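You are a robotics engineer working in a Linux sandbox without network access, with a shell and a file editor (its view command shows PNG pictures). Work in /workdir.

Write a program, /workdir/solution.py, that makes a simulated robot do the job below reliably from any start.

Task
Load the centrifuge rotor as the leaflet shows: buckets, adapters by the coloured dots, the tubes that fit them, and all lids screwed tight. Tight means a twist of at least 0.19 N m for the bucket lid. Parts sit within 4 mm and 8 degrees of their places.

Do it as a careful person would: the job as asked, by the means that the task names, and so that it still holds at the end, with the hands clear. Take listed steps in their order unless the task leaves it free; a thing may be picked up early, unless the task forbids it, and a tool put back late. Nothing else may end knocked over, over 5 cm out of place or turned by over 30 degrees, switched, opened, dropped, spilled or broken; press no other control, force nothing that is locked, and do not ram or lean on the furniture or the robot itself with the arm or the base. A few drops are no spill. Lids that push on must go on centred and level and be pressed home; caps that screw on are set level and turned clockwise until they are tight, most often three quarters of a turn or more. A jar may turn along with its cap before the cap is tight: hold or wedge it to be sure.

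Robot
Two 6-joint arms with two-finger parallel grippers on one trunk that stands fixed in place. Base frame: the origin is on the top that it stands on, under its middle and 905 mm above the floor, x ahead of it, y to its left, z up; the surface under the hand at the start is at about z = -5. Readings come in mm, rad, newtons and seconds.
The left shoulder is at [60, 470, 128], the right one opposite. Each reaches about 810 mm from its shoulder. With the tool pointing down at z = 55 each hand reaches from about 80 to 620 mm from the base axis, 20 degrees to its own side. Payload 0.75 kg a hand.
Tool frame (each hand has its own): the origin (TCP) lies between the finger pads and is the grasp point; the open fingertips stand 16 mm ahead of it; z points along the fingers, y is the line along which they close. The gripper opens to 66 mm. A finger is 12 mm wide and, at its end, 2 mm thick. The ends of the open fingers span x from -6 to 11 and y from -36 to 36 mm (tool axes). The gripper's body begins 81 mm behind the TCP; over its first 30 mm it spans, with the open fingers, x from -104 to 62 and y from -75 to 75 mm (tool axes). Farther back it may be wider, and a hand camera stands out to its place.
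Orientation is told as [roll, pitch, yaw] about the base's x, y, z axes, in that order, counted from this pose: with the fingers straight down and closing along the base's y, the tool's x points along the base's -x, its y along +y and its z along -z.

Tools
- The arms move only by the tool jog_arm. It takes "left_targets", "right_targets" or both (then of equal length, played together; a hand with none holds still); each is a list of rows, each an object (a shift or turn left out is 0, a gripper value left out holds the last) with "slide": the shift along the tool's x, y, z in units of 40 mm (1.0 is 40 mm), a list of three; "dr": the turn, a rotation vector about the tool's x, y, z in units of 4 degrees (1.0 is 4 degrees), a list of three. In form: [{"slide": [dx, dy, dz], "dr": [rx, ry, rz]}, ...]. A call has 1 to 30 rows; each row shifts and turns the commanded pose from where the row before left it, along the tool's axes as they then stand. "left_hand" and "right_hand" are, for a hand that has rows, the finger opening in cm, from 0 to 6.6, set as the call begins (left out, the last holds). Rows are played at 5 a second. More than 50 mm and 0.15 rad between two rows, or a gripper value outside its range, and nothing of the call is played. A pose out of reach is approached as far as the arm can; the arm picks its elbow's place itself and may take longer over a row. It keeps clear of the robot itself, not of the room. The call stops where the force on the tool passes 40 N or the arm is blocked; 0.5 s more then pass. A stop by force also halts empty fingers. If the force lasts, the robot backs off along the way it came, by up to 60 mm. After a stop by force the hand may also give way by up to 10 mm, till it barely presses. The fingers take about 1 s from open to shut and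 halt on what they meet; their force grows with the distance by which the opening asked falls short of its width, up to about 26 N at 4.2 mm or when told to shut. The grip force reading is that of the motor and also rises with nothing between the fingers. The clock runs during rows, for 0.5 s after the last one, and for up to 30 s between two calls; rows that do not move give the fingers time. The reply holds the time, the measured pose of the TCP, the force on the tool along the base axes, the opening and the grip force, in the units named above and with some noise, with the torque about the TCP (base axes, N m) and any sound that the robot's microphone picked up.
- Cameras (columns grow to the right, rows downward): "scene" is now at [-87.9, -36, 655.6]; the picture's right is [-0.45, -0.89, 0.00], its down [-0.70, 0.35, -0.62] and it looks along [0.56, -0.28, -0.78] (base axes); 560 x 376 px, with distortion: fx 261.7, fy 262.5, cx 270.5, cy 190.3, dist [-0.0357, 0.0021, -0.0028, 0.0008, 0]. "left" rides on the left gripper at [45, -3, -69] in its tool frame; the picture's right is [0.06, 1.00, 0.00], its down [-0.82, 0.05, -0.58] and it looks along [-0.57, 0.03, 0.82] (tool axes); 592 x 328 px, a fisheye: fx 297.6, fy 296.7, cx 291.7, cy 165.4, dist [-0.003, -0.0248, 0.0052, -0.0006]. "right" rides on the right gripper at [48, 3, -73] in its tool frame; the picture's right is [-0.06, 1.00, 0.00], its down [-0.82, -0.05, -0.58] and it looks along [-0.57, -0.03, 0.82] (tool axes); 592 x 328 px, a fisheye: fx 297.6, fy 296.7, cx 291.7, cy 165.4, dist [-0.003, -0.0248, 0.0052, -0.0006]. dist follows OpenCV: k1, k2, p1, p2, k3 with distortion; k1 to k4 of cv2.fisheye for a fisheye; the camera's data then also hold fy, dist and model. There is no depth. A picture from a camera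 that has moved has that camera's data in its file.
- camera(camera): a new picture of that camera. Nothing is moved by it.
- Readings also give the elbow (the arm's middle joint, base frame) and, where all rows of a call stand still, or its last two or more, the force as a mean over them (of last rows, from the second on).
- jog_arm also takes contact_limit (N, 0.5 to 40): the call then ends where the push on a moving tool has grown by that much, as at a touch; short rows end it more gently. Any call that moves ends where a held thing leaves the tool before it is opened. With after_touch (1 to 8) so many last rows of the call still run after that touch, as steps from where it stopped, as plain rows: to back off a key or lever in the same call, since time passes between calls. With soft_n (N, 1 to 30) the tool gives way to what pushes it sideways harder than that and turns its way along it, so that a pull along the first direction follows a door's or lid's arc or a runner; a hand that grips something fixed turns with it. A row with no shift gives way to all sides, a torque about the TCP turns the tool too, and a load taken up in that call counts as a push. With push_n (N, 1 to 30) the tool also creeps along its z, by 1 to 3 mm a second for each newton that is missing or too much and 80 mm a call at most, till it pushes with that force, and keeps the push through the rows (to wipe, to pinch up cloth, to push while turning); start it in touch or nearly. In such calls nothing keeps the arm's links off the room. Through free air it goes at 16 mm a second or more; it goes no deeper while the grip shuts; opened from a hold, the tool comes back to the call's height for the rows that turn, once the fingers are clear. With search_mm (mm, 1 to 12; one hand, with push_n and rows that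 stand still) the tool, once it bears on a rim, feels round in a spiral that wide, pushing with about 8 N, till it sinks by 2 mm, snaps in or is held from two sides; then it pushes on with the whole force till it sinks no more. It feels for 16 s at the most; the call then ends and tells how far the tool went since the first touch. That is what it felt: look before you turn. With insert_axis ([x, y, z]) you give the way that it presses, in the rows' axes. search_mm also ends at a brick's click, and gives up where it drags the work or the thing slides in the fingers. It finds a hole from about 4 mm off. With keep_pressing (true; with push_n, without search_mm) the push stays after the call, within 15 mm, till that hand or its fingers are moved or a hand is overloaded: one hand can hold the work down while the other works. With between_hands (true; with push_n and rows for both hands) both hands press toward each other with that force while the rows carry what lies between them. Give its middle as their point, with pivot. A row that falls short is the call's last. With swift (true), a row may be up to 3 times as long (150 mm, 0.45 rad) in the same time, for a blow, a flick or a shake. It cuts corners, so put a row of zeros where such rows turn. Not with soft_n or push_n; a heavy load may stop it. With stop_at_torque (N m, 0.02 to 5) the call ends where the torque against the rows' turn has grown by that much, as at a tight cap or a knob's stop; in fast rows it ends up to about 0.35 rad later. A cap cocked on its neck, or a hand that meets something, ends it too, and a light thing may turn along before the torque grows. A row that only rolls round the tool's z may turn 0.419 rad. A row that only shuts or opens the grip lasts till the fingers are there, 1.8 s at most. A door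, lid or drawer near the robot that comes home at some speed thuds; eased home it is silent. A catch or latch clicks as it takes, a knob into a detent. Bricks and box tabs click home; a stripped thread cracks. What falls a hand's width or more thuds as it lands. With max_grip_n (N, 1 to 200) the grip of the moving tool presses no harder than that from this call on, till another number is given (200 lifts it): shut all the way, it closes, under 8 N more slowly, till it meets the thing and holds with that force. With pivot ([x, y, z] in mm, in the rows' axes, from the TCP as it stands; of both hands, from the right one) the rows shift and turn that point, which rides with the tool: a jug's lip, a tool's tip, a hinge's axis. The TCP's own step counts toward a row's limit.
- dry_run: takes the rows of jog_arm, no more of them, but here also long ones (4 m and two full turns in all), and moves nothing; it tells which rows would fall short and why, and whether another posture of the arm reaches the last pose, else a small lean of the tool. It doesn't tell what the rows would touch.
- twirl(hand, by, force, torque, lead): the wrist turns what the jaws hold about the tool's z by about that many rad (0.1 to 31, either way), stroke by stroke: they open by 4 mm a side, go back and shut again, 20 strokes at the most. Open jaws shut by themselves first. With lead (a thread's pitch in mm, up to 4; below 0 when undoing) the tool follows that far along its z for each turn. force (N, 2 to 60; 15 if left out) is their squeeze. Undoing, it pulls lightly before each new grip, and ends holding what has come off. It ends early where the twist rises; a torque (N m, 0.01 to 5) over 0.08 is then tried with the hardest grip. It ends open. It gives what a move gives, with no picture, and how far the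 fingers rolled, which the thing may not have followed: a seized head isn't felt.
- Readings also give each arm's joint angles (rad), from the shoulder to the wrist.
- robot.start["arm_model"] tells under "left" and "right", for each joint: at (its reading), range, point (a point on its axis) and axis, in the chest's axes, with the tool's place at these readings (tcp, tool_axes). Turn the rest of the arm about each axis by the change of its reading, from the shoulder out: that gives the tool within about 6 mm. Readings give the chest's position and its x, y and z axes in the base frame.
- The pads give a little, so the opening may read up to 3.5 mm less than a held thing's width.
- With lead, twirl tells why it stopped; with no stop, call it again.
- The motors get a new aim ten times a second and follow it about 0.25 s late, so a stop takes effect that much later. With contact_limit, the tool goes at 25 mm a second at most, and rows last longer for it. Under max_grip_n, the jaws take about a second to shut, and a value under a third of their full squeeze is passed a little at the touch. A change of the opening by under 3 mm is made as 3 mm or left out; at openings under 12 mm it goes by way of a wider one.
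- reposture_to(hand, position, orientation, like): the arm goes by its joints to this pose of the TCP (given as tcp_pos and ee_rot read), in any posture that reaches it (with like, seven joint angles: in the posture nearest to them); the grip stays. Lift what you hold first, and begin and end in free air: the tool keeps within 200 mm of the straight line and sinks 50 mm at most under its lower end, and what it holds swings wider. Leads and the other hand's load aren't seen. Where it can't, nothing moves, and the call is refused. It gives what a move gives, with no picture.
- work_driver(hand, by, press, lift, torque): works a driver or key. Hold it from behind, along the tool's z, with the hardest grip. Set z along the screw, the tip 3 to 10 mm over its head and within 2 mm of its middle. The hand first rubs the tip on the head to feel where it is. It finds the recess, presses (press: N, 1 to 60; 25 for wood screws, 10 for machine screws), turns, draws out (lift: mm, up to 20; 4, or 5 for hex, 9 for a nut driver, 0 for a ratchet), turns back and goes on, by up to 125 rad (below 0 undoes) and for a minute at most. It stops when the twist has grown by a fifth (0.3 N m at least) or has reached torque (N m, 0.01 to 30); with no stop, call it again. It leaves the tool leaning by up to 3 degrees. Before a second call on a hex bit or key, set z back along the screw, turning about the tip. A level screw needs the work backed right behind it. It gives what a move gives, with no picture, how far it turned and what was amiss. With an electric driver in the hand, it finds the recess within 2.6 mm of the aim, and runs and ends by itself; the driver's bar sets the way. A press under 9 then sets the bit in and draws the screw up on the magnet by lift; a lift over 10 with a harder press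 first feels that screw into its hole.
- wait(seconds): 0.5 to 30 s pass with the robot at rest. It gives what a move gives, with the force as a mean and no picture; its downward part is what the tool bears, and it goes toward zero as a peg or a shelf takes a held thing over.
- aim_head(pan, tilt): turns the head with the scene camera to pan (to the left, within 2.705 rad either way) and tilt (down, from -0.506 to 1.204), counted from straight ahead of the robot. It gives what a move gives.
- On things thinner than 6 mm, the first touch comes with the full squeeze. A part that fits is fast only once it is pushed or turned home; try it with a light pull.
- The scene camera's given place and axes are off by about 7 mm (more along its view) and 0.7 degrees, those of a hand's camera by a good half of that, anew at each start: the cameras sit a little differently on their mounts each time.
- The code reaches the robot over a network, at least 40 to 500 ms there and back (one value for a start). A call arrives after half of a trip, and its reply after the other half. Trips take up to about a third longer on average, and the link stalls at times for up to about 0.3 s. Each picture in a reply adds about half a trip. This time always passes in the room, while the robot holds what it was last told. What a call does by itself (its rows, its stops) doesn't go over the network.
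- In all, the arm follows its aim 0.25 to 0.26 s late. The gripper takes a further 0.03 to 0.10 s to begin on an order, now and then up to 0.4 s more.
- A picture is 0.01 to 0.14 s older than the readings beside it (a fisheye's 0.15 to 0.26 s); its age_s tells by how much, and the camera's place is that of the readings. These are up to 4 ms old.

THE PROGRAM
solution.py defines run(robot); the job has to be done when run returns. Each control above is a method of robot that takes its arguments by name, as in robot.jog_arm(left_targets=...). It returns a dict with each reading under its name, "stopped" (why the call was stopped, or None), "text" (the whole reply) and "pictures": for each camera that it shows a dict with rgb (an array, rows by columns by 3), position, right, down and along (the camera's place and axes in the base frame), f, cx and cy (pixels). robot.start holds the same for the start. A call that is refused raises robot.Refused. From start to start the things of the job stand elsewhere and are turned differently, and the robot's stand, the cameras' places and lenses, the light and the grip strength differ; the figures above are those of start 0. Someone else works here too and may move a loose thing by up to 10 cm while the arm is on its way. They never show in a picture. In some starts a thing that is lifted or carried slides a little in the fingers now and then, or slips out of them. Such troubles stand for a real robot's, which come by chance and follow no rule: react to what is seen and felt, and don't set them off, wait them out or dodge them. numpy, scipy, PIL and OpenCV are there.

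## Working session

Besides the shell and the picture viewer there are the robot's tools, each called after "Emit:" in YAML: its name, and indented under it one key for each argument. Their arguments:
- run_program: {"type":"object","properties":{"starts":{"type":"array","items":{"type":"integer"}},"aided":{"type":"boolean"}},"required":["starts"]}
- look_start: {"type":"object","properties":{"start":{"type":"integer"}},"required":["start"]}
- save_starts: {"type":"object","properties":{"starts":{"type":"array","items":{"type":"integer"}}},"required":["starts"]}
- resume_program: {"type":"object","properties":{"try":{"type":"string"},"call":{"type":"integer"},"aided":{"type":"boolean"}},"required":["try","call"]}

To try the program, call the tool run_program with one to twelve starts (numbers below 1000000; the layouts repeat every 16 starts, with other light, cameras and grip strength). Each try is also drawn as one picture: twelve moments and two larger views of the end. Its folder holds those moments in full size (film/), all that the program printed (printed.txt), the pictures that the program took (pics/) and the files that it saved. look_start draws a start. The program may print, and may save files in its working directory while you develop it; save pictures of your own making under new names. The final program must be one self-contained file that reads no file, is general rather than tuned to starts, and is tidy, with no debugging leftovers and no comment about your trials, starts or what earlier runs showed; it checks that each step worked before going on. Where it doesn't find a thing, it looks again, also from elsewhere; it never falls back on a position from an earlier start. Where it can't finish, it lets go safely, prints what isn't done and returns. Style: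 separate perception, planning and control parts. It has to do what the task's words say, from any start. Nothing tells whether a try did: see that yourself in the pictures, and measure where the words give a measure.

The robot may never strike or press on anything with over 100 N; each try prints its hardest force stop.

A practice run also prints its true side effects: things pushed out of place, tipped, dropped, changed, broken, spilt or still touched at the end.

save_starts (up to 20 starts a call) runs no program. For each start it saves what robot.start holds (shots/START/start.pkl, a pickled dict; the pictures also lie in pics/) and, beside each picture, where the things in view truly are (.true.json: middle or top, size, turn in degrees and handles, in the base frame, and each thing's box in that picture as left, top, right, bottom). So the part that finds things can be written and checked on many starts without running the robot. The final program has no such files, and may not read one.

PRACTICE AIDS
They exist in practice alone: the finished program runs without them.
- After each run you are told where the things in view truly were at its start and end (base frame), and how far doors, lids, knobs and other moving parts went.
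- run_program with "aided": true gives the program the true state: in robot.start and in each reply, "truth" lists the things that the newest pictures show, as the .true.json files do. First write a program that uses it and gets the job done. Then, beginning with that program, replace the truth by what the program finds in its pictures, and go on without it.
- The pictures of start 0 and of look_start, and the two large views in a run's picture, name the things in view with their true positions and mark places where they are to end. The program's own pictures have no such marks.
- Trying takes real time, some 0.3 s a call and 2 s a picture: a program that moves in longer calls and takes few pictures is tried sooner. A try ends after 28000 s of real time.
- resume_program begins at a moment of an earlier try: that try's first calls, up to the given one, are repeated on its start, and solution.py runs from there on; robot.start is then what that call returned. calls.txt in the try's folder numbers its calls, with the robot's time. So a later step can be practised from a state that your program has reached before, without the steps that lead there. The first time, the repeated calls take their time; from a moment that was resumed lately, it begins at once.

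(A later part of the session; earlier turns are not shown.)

View /workdir/runs/031_start147/film.png

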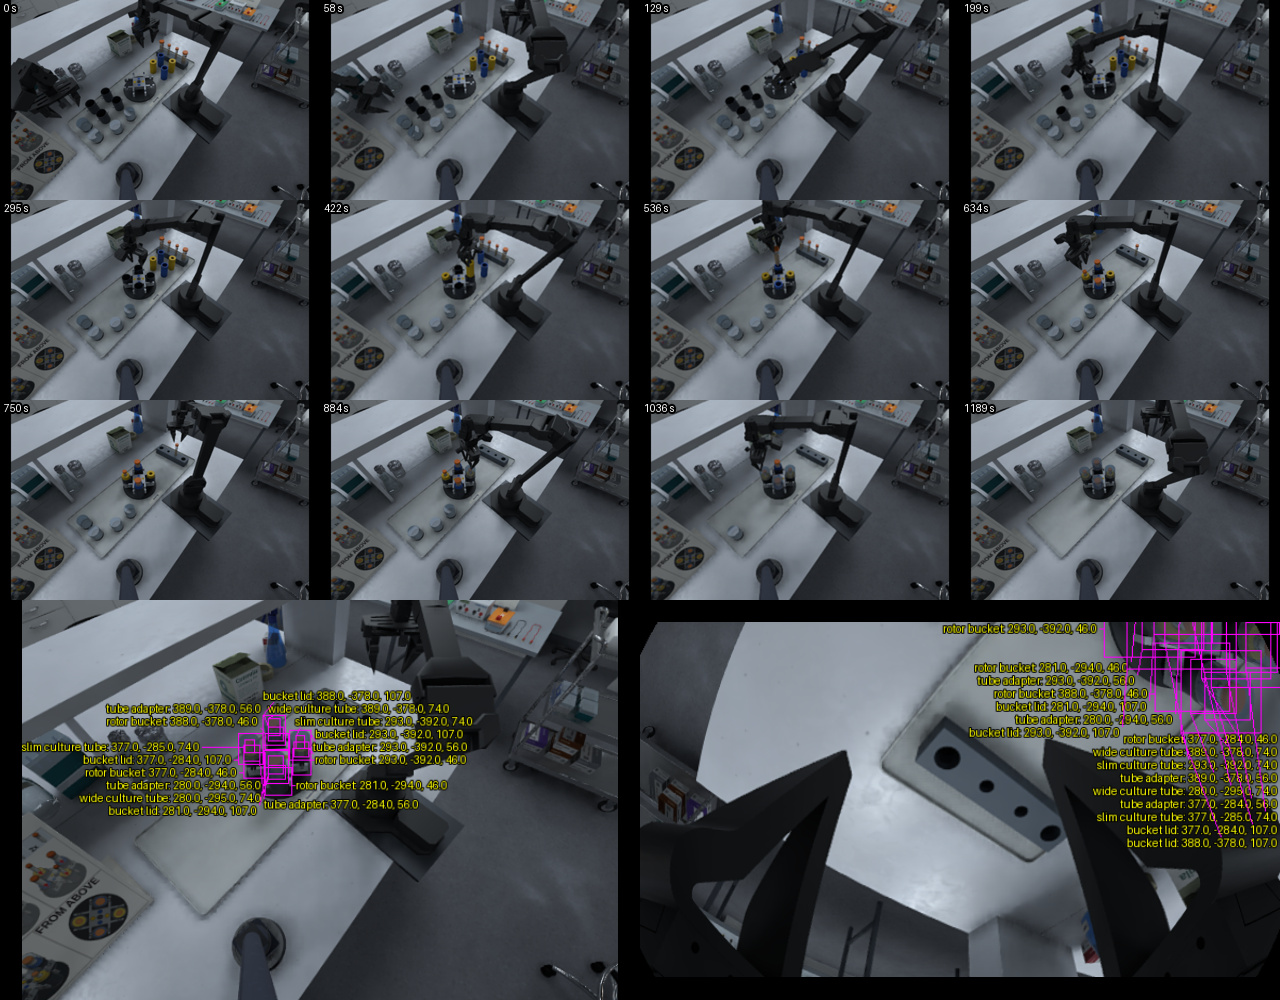

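```bash
cd /workdir && cat dev/twists.py; cat dev/tr.sh; awk '$1>=338 && $1<=420' runs/031_start147/trace.txt | cut -c1-200
```

```text
import re,sys,glob,numpy as np
for f in sorted(glob.glob(f'/workdir/runs/{sys.argv[1]}_start*/trace.txt')):
    L=open(f).read().split('\n');out=[];T=[]
    for l in L:
        if '> screw' in l: T=[]
        m=re.search(r'Tz (-?[\d.]+)',l)
        if m: T.append(float(m[1]))
        m=re.search(r'turned (\d+) True',l)
        if m: out.append('%s:%.2f..%.2f'%(m[1],min(T),T[-1]))
    print(f.split('/')[3],*out,'| sounds',sum('SOUND' in l for l in L),'maxF %.0f'%max(np.linalg.norm(np.array(m[1].split(),float)) for l in L if (m:=re.search(r' F \[([^\]]*)\]',l))))
#!/bin/bash
# tr.sh RUN FROM TO : compact trace
awk -v a=$2 -v b=$3 '$1>=a && $1<=b' /workdir/runs/$1/trace.txt | sed -E 's/ +/ /g; s/\[ /[/g; s/ \]/]/g; s/ sag \[.*//; s/est-true/e-t/; s/ q6 -?[0-9]+//' | sed -E '/obs [0-9]/ s/ (bu|li|bl|ye|wi|sl) [0-9.]+//g' | cut -c1-200
 338        obs 117 ro 1.00 bl 0.66 ye 0.66 wi 0.92 sl* 0.82 bu 0.89 bu 0.80 li 0.86 li 0.84 sag [-0.1 -0.2 -0. ]
 338            slim tube moved [ 0.2 -0.4  0.1] [ 0.2 -0.1  0. ] at [ 381.5 -285.1   22.6] 
 338        slot bucket [-0.2 -0.7 12.4] 
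 338        slot yellow adapter [ 1.  -0.8 16.1] 
 338        slot slim tube [ 0.8 -1.8 22.2] 
 338  > advance t=634 wall 785
 339    obs 118 ro 0.78 bl 0.07 bl 0.13 ye 0.94 ye 0.65 wi 0.60 wi 0.71 sl 0.59 bu 0.13 bu 0.16 bu 0.18 bu 0.26 li 0.84 li 0.77 li 0.67 li 0.69 sag []
 339    > take right slim tube tilt 0 cost 0.00 slot 3
 340      go r 20 [ 354.6 -677.6  168.7] err [ 1.2 -1.1 -2.7] [-0.   0.1  0.4] q6 -4 F [-0.2  1.2  3.4] Tz -0.05 w 44.2
 341      obs 119 sl* 0.80 sag [ 0.   0.  -0.1]
 341          slim tube moved [-0.6 -0.1  0. ] [-0.1  0.1 -0. ] at [ 351.6 -675.     4. ] 
 342      go r 4 [ 354.5 -677.1  144.9] err [ 1.5 -0.9  0.4] [ 0.1 -0.1  0.5] q6 -4 F [ 0.6 -1.   5.3] Tz -0.02 w 44.2
 343      obs 120 sl* 0.85 sag [-0.   0.  -0.1]
 343          slim tube moved [ 0.  -0.3  0. ] [-0.1  0.1 -0. ] at [ 351.7 -675.3    4. ] 
 344      go r 6 [ 353.3 -675.6  115.6] err [ 0.1  0.7 -0.9] [-0.2  0.1 -0.6] q6 -3 F [-0.6  0.1  3.2] Tz 0.01 w 44.2
 346      go r 8 [ 353.9 -675.9  166.6] err [ 0.2 -0.3  2.2] [-0.1 -0.2  0.1] q6 -3 F [ 2.9 -2.8 -6.2] Tz 0.04 w 18.7 foot 56.2 
 347      obs 121 sl* 0.84 sag [0. 0. 0.]
 347          slim tube moved [0.2 0.2 1. ] [ 0.1 -0.   0. ] at [ 352.9 -674.9   57.2] 
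 347    > insert
 348      go r 16 [ 299.6 -394.   240. ] err [-0.1 -1.9  2.4] [-0.1  0.1 -0.3] q6 -2 F [-7.2 -3.6 -6.6] Tz -0.07 w 18.7 foot 130.5 
 348      > line_up
 349        go r 3 [ 299.  -391.2  227.9] err [-0.7  0.9 -0.2] [ 0.1 -0.   0.1] q6 -2 F [ 2.4 -1.1  3.5] Tz 0.00 w 18.5 foot 118.4 
 350        NOTE reconsidered slim tube [-9.9 -4.5  3.5] [-2.2  4.7 -0. ]
 350        obs 122 ro 0.98 bl 0.35 ye 0.88 wi 0.89 sl* 0.64 bu 0.68 bu 0.88 li 0.74 li 0.68 li 0.82 sag [0.  0.2 0.1]
 350            slim tube moved [0.2 0.2 0.1] [-0.1 -0.1  0.1] at [ 287.6 -396.1  122. ] 
 351        go r 3 [ 300.9 -390.1  216.3] err [0.1 1.7 0.4] [-0.1  0.2  0.2] q6 -2 F [8.8 4.7 3.2] Tz -0.02 w 18.5 foot 109.6 
 352        go r 3 [ 300.9 -393.4  234.1] err [ 0.1 -1.5 -0.8] [-0.1 -0.1  0.1] q6 -3 F [ 2.6  2.  -7.4] Tz -0.05 w 18.5 foot 127.4 
 353        go r 2 [ 300.4 -391.4  224.9] err [-0.4  0.5 -0.5] [ 0.1 -0.2 -0.3] q6 -2 F [ 0.4 -1.4  4. ] Tz 0.03 w 18.5 foot 118.2 
 354        NOTE reconsidered slim tube [-11.6  -4.3   2.1] [-2.1  5.7 -0. ]
 354        obs 123 ro 0.99 bl 0.37 ye 0.84 wi 0.97 sl* 0.65 bu 0.65 bu 0.98 li 0.74 li 0.67 li 0.83 sag [-0.   0.2  0. ]
 354            slim tube moved [ 0.2  0.4 -0.1] [ 0.2 -0.3 -0. ] at [ 286.5 -396.   120.2] 
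 355        go r 3 [ 301.9 -391.   214.9] err [-0.1  0.3  0.3] [0.1 0.2 0.1] q6 -3 F [9.  4.5 4.4] Tz -0.04 w 18.5 foot 109.4 
 356      go r 2 [ 302.1 -391.2  212. ] err [0.1 0.1 5.3] [ 0.3 -1.   0. ] q6 -2 F [ 3.8  2.8 13.1] Tz -0.03 w 18.5 foot 106.4 
 357      go r 4 [ 302.9 -391.2  234.2] err [0.9 0.1 0.5] [ 0.1 -0.2  0.1] q6 -3 F [-7.7 -0.9 -5.9] Tz -0.00 w 18.5 foot 128.6 
 357      > line_up
 358        go r 3 [ 303.  -392.5  224. ] err [-0.2 -0.3 -0.1] [-0.  -0.1  0.1] q6 -3 F [-0.2  1.2  4.6] Tz 0.01 w 18.5 foot 118.5 
 359        NOTE reconsidered slim tube [-14.1  -3.    2.5] [-1.5  6.6 -0.2]
 359        obs 124 ro 0.98 bl 0.56 ye 0.93 wi 0.96 sl* 0.69 bu 0.68 li 0.83 li 0.70 li 0.56 li 0.83 sag [0.1 0.3 0.1]
 359            slim tube moved [0.1 0.4 0.3] [ 0.2 -0.1 -0.1] at [ 284.9 -396.8  121.3] 
 360        go r 3 [ 304.9 -392.   214.1] err [-0.7 -0.2  0.7] [0.2 0.2 0. ] q6 -2 F [8.9 4.  5.4] Tz 0.00 w 18.5 foot 109.8 
 361        go r 3 [ 306.2 -391.7  232.9] err [0.7 0.2 0.5] [ 0.1 -0.2 -0. ] q6 -2 F [ 0.6  1.7 -6.3] Tz -0.04 w 18.5 foot 128.6 
 362        go r 2 [ 305.1 -392.7  223.7] err [-0.4 -0.8  0.7] [-0.1  0.1 -0. ] q6 -2 F [5.4 1.  4.7] Tz -0.05 w 18.5 foot 119.4 
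 363        obs 125 ro 0.94 bl 0.72 ye 0.76 wi 0.93 sl* 0.33 bu 0.21 li 0.82 li 0.64 li 0.57 li 0.75 sag [0.2 0.3 0.1]
 363            slim tube moved [ 0.9 -0.2  0.2] [-0.2 -0.5  0.1] at [ 299.4 -394.9  119.6] 
 364        go r 3 [ 306.1 -391.8  214.1] err [0.5 0.3 0.8] [-0.1 -0.  -0.1] q6 -2 F [-1.1 -0.5  6.1] Tz 0.03 w 18.5 foot 109.9 
 365      go r 2 [ 305.4 -391.7  204.6] err [-0.2  0.4 -0.7] [0.1 0.1 0. ] q6 -3 F [0.4 1.3 5.5] Tz -0.02 w 18.5 foot 100.4 
 366      go r 2 [ 305.4 -391.7  193.8] err [-0.2  0.4 -1.5] [ 0.1 -0.   0. ] q6 -3 F [ 0.6 -1.4  5.1] Tz -0.00 w 18.5 foot 89.6 
 367      go r 7 [ 311.9 -390.1  170.7] err [ 6.3  2.  10.4] [ 0.6 -2.4  0.1] q6 -3 F [ 2.2  0.5 32.4] Tz 0.00 w 17.4 foot 66.3 
 368      go r 9 [ 304.3 -391.7  231. ] err [-1.3  0.4 -1.3] [ 0.1 -0.4  0.2] q6 -3 F [ 4.7 -1.3 -7.5] Tz 0.03 w 17.4 foot 126.8 
 368      > line_up
 369        go r 2 [ 302.7 -391.   224.1] err [-0.5 -0.8  1.3] [-0.3  0.2 -0.2] q6 -2 F [-1.1 -1.6  4.9] Tz 0.01 w 17.4 foot 119.9 
 370        obs 126 ro 0.96 bl 0.64 ye 0.73 wi 0.92 sl* 0.40 bu 0.20 bu 0.55 li 0.86 li 0.62 li 0.49 li 0.76 sag [ 0.1  0.4 -0.1]
 370            slim tube moved [ 3.5 -0.6  1.7] [-0.2 -1.7  0.3] at [ 299.3 -393.8  121.7] 
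 371        go r 3 [ 302.9 -389.9  210.4] err [ 0.3  0.1 -0.9] [ 0.4 -0.3  0.2] q6 -3 F [-0.9  0.9  6.2] Tz -0.02 w 17.4 foot 108.2 
 372        go r 3 [ 303.  -390.6  229.6] err [ 0.4 -0.5 -0.7] [-0.1 -0.1 -0.2] q6 -2 F [-2.7 -2.7 -7.1] Tz 0.04 w 17.4 foot 127.4 
 373        go r 2 [ 302.5 -389.4  220.7] err [-0.2  0.7 -0.1] [ 0.2 -0.   0.1] q6 -3 F [ 1.6 -0.7  6. ] Tz -0.02 w 17.4 foot 118.5 
 374        obs 127 ro 1.00 bl 0.65 ye 0.76 wi 0.94 sl* 0.44 bu 0.19 bu 0.70 li 0.88 li 0.65 li 0.53 li 0.81 sag [0.1 0.1 0. ]
 374            slim tube moved [ 1.5 -0.1  0.1] [ 0.1 -0.7  0. ] at [ 298.  -391.1  118.6] 
 375        go r 2 [ 302.8 -389.6  211.3] err [0.4 0.5 0.1] [0.  0.1 0.1] q6 -3 F [-1.7  0.3  5. ] Tz -0.01 w 17.4 foot 109.2 
 376      go r 2 [ 304.5 -389.2  209.6] err [2.1 0.9 6.3] [ 0.4 -0.8  0.1] q6 -3 F [ 3.   1.7 18.5] Tz -0.02 w 17.4 foot 107.3 
 377      go r 3 [ 301.8 -390.2  229.7] err [-0.5 -0.1 -0.6] [-0.1  0.1  0.2] q6 -3 F [-3.3  0.5 -7.5] Tz 0.01 w 17.7 foot 127.6 
 377      > line_up
 378        go r 2 [ 302.9 -392.4  220.5] err [ 0.3 -0.1 -0.2] [-0.   0.1 -0. ] q6 -3 F [1.  2.4 5.4] Tz 0.04 w 17.7 foot 118.4 
 379        obs 128 ro 0.98 bl 0.68 ye 0.84 wi 0.95 sl* 0.40 bu 0.10 bu 0.64 li 0.87 li 0.68 li 0.49 li 0.77 sag [0.  0.3 0.1]
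 379            slim tube moved [ 0.1  0.6 -0. ] [ 0.3 -0.1 -0. ] at [ 297.  -393.6  118.4] 
 380        go r 2 [ 302.2 -393.2  212. ] err [-0.3 -1.   0.6] [-0.  -0.1 -0.1] q6 -3 F [ 1.  -1.1  5. ] Tz 0.02 w 17.7 foot 109.7 
 381        go r 3 [ 302.3 -391.9  231.3] err [-0.2  0.3  0.9] [-0.2 -0.1  0. ] q6 -3 F [-5.3 -1.9 -7.2] Tz -0.01 w 17.7 foot 129.1 
 382        go r 3 [ 302.3 -392.2  221.1] err [-0.2 -0.   0.2] [-0.1 -0.   0. ] q6 -3 F [1.4 0.  4.8] Tz 0.04 w 17.7 foot 118.9 
 383        obs 129 ro 1.00 bl 0.62 ye 0.89 wi 0.94 sl* 0.41 bu 0.37 bu 0.72 li 0.88 li 0.69 li 0.55 li 0.81 sag [-0.   0.1 -0. ]
 383            slim tube moved [ 0.7 -0.5 -0.2] [-0.2 -0.3  0.1] at [ 297.3 -394.9  118.7] 
 384        go r 2 [ 302.  -391.9  210.8] err [-0.3  0.3 -0.6] [ 0.3 -0.2  0.1] q6 -3 F [-1.6  1.7  4.6] Tz 0.00 w 17.7 foot 108.5 
 385      go r 2 [ 304.4 -391.2  209.8] err [2.1 1.  6.3] [ 0.4 -1.   0. ] q6 -3 F [ 0.4 -1.2 19.6] Tz -0.01 w 17.7 foot 107.3 
 386      go r 3 [ 302.5 -392.7  230.2] err [ 0.2 -0.5 -0.2] [-0.  -0.2 -0.1] q6 -3 F [-2.6 -1.2 -7.9] Tz -0.03 w 17.7 foot 127.9 
 386      > line_up
 387        go r 2 [ 304.4 -388.6  221. ] err [0.3 1.3 0.1] [-0.1  0.2 -0.1] q6 -2 F [-1.9 -2.2  3.5] Tz 0.01 w 17.7 foot 118.7 
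 388        obs 130 ro 1.00 bl 0.66 ye 0.89 wi 0.96 sl* 0.45 bu 0.31 bu 0.68 li 0.88 li 0.66 li 0.54 li 0.78 sag [0.1 0.1 0. ]
 388            slim tube moved [ 0.1  0.  -0.1] [-0.  0. -0.] at [ 298.7 -390.6  118.6] 
 389        go r 2 [ 304.1 -390.1  211.6] err [ 0.  -0.2  0. ] [ 0.1  0.2 -0.1] q6 -3 F [8.6 4.  4.3] Tz 0.02 w 17.7 foot 109.1 
 390      go r 2 [ 305.  -390.3  203.6] err [ 0.9 -0.4  0. ] [ 0.  -0.3  0.1] q6 -3 F [7.3 2.7 4.7] Tz -0.07 w 17.7 foot 101.1 
 391      go r 3 [ 305.9 -389.9  194.3] err [ 1.8 -0.   0.7] [ 0.  -0.8  0.1] q6 -3 F [ 1.8 -1.1  7.1] Tz 0.05 w 17.7 foot 91.8 
 392      go r 8 [ 307.8 -388.4  167.7] err [3.8 1.4 9.2] [ 0.5 -1.7  0.1] q6 -3 F [-0.2  0.9 26.9] Tz -0.06 w 16.9 foot 65.2 
 393      go r 9 [ 304.2 -390.6  231.9] err [ 0.1 -0.7  1.3] [ 0.1 -0.3 -0. ] q6 -3 F [ 0.4  1.6 -7.4] Tz 0.02 w 16.9 foot 129.4 
 393      SETBACK the slim tube does not go in
 393  > recover
 393    > set_down
 394      go r 16 [ 357.3 -677.3  168.2] err [ 0.8  1.3 -0.3] [0.2 0.1 0.1] q6 -5 F [0.1 0.2 5.4] Tz -0.03 w 16.9 foot 65.8 
 394      > line_up
 395        go r 3 [ 355.5 -679.8  157. ] err [-1.  -1.3 -0.5] [ 0.   0.1 -0.2] q6 -5 F [1.3 0.  5. ] Tz -0.00 w 16.9 foot 54.5 
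 396        obs 131 sl* 0.42 sag [0. 0. 0.]
 396            slim tube moved [ 0.5 -5.1  1.6] [-2.5 -0.6  0.7] at [ 351.1 -681.6   56.1] 
 397        go r 3 [ 356.8 -678.1  143.6] err [-0.3 -0.1 -1.2] [-0.2  0.  -0.2] q6 -6 F [ 0.5 -0.2  4.1] Tz 0.03 w 16.9 foot 42.8 
 398      go r 3 [ 360.3 -680.5  141.4] err [ 3.2 -2.5  8.6] [-0.9 -1.3  0.3] q6 -7 F [ 4.3 -1.8 22.2] Tz -0.01 w 16.9 foot 40.5 
 398      SETBACK the tube does not go into the rack
 398  > recover
 398    > set_down
 399      go r 5 [ 358.4 -679.7  167.2] err [ 1.3 -1.6  0.5] [-0.4 -0.3  0.3] q6 -6 F [-6.   3.9 -2.9] Tz 0.01 w 16.9 foot 66.4 
 399      > line_up
 400        go r 3 [ 356.1 -676.8  154.9] err [-1.   1.2 -0.9] [ 0.4  0.3 -0.4] q6 -6 F [-1.4  0.4  4.9] Tz 0.03 w 16.9 foot 54.2 
 401        NOTE reconsidered slim tube [ 20.1 -11.8   3.7] [ -7.3 -11.7  -0.5]
 401        obs 132 sl* 0.78 sag [0. 0. 0.]
 401            slim tube moved [-0.2  0.1  0.1] [ 0.1  0.1 -0. ] at [ 370.2 -685.    58. ] 
 402        go r 3 [ 357.4 -678.9  142.8] err [ 0.5 -0.3  0.8] [-0.4 -0.4  0.1] q6 -5 F [-9.9  5.4 -2.7] Tz 0.00 w 16.9 foot 44.7 
 403        go r 4 [ 356.8 -677.7  163.7] err [-0.1  0.9 -0.4] [0.  0.  0.3] q6 -5 F [ 2.6 -2.  -7.8] Tz 0.02 w 16.9 foot 65.6 
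 404        go r 3 [ 357.8 -679.   153.2] err [ 0.9 -0.4  0.1] [ 0.1  0.2 -0.1] q6 -5 F [ 0.3 -0.1  5.7] Tz -0.05 w 16.9 foot 55.2 
 405        obs 133 sl* 0.68 sag [0. 0. 0.]
 405            slim tube moved [-0.6  1.2  0.2] [ 0.5  0.2 -0. ] at [ 351.6 -674.3   55.4] 
 406        go r 3 [ 357.3 -678.9  142.4] err [ 0.1 -0.   0.5] [ 0.1 -0.1 -0. ] q6 -5 F [ 2.1 -1.9  4.5] Tz -0.01 w 16.9 foot 44.5 
 407      go r 3 [ 357.1 -678.9  127.5] err [-0.1 -0.  -2.4] [ 0.2  0.1 -0. ] q6 -5 F [ 0.8 -1.   5. ] Tz 0.00 w 16.9 foot 29.6 
 408      go r 2 [ 357.5 -678.4  117.5] err [ 0.3  0.6 -2.4] [ 0.2  0.1 -0. ] q6 -5 F [ 0.  -0.1  4.8] Tz -0.01 w 16.9 foot 19.6 
 409      go r 2 [ 357.4 -678.6  108.1] err [ 0.3  0.3 -1.8] [ 0.2  0.1 -0.1] q6 -5 F [-0.3  0.3  5.2] Tz 0.00 w 16.9 foot 10.2 
 410      go r 2 [ 359.8 -679.9  106.2] err [ 2.7 -1.   5.3] [-0.4 -0.7 -0.2] q6 -5 F [ 4.6 -3.  17.5] Tz -0.04 w 16.9 foot 8.2 
 412      go r 6 [ 358.9 -680.5  151. ] err [ 0.   0.5 -0.3] [0.2 0.2 0.2] q6 -5 F [ 2.2 -0.1 -8.1] Tz -0.00 w 43.9
 413      obs 134 sl* 0.83 sag [-0.1  0.1 -0.2]
 413          slim tube moved [ 2.2 -2.   0.1] [0.1 0.  0. ] at [ 357.7 -679.     4.1] 
 413  > advance t=750 wall 965
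 414    obs 135 ro 0.83 bl 0.03 bl 0.12 ye 0.86 ye 0.66 wi 0.56 wi 0.70 sl 0.76 sl 0.36 bu 0.13 bu 0.22 bu 0.14 bu 0.25 li 0.84 li 0.79 li 0.72 li 0.70 sag []
 414    > take right slim tube tilt 0 cost 0.30 slot 3
 415      go r 4 [ 358.5 -679.2  170.4] err [-1.1  0.7 -1.1] [ 0.1 -0.3 -0. ] q6 -5 F [ 7.4 -5.3 -0.8] Tz -0.04 w 43.9
 416      obs 136 sl* 0.84 sag [ 0.   0.  -0.1]
 416          slim tube moved [-0.5 -0.9  0. ] [-0.2  0.1 -0. ] at [ 357.4 -679.8    4. ] 
 417      go r 4 [ 359.7 -679.5  144.2] err [ 0.2  0.8 -0.4] [-0.1 -0.1 -0.1] q6 -4 F [-1.4 -1.5  5.2] Tz 0.01 w 43.9
 418      obs 137 sl* 0.84 sag [-0.  -0.  -0.1]
 418          slim tube moved [0.  0.5 0. ] [ 0.1 -0.1  0. ] at [ 357.4 -679.3    4.1] 
 419      go r 6 [ 360.1 -680.9  116.1] err [ 0.9 -0.8 -0.5] [ 0.1  0.  -0. ] q6 -5 F [0.9 0.5 5.2] Tz 0.02 w 43.9
```

```bash
cd /workdir && python3 dev/twists.py 031; cat dev/show.py; python3 dev/show.py 031_start147:121 031_start147:122 031_start147:124 031_start147:125 031_start147:126 031_start147:131 cols=2
```

```text
031_start144 537:-0.06..0.36 539:-0.10..0.40 537:-0.03..0.37 537:-0.07..0.41 | sounds 0 maxF 26
031_start147 537:-0.14..0.37 534:-0.03..0.39 536:-0.06..0.38 536:-0.11..0.41 | sounds 0 maxF 32
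031_start148 540:-0.11..0.40 540:-0.05..0.40 539:-0.18..0.39 533:-0.09..0.38 | sounds 0 maxF 29
031_start150 534:-0.05..0.38 539:-0.14..0.39 539:-0.08..0.43 541:-0.06..0.41 | sounds 0 maxF 34
031_start151 537:-0.08..0.36 536:-0.10..0.37 539:-0.04..0.36 536:-0.12..0.39 | sounds 0 maxF 30
031_start152 533:-0.07..0.36 534:-0.09..0.37 537:-0.07..0.42 540:-0.05..0.38 | sounds 0 maxF 35
031_start154 536:-0.05..0.38 537:-0.02..0.40 537:-0.08..0.38 536:-0.10..0.37 | sounds 0 maxF 35
031_start155 536:-0.06..0.39 534:-0.04..0.38 544:-0.07..0.49 536:-0.07..0.40 | sounds 0 maxF 24
031_start158 536:-0.09..0.36 537:-0.09..0.42 539:-0.11..0.43 539:-0.07..0.36 | sounds 0 maxF 32
031_start168 534:-0.06..0.36 534:-0.09..0.38 534:-0.03..0.37 539:-0.06..0.40 | sounds 0 maxF 35
031_start184 534:-0.08..0.37 534:-0.09..0.36 536:-0.05..0.39 537:-0.06..0.44 | sounds 0 maxF 34
031_start213 539:-0.00..0.43 533:-0.08..0.37 599:-0.09..0.38 540:-0.09..0.45 | sounds 0 maxF 33
"""show.py RUN:N ... [crop=x0,y0,x1,y1] [s=scale] : picture and fitted overlay"""
exec(open('/workdir/dev/lib.py').read())
o=dict(a.split('=') for a in sys.argv[1:] if '=' in a);s=float(o.get('s',1.3));rows=[]
for a in sys.argv[1:]:
    if '=' in a: continue
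    r,n=a.split(':');w,v,sought,T=load_obs(r,int(n))
    if 'pre' not in o: m=w.observe(v,sought);print(a,{t.kind:round(float(x),2) for t,x in m.items() if t in sought})
    A,B=plain(v,s),overlay(v,w,s)
    if 'crop' in o: x0,y0,x1,y1=[int(int(x)*s) for x in o['crop'].split(',')];A,B=A[y0:y1,x0:x1],B[y0:y1,x0:x1]
    rows.append(B if 'one' in o else np.hstack([A,B]))
H,W=max(r.shape[0] for r in rows),max(r.shape[1] for r in rows);rows=[np.pad(r,((0,H-r.shape[0]),(0,W-r.shape[1]),(0,0))) for r in rows]
k=int(o.get('cols',1));rows+=[0*rows[0]]*(-len(rows)%k)
save(np.vstack([np.hstack(rows[i:i+k]) for i in range(0,len(rows),k)]))
031_start147:121 {'slim tube': 0.84}
031_start147:122 {'slim tube': 0.64}
031_start147:124 {'slim tube': 0.69}
031_start147:125 {'slim tube': 0.33}
031_start147:126 {'slim tube': 0.4}
031_start147:131 {'slim tube': 0.42}
```

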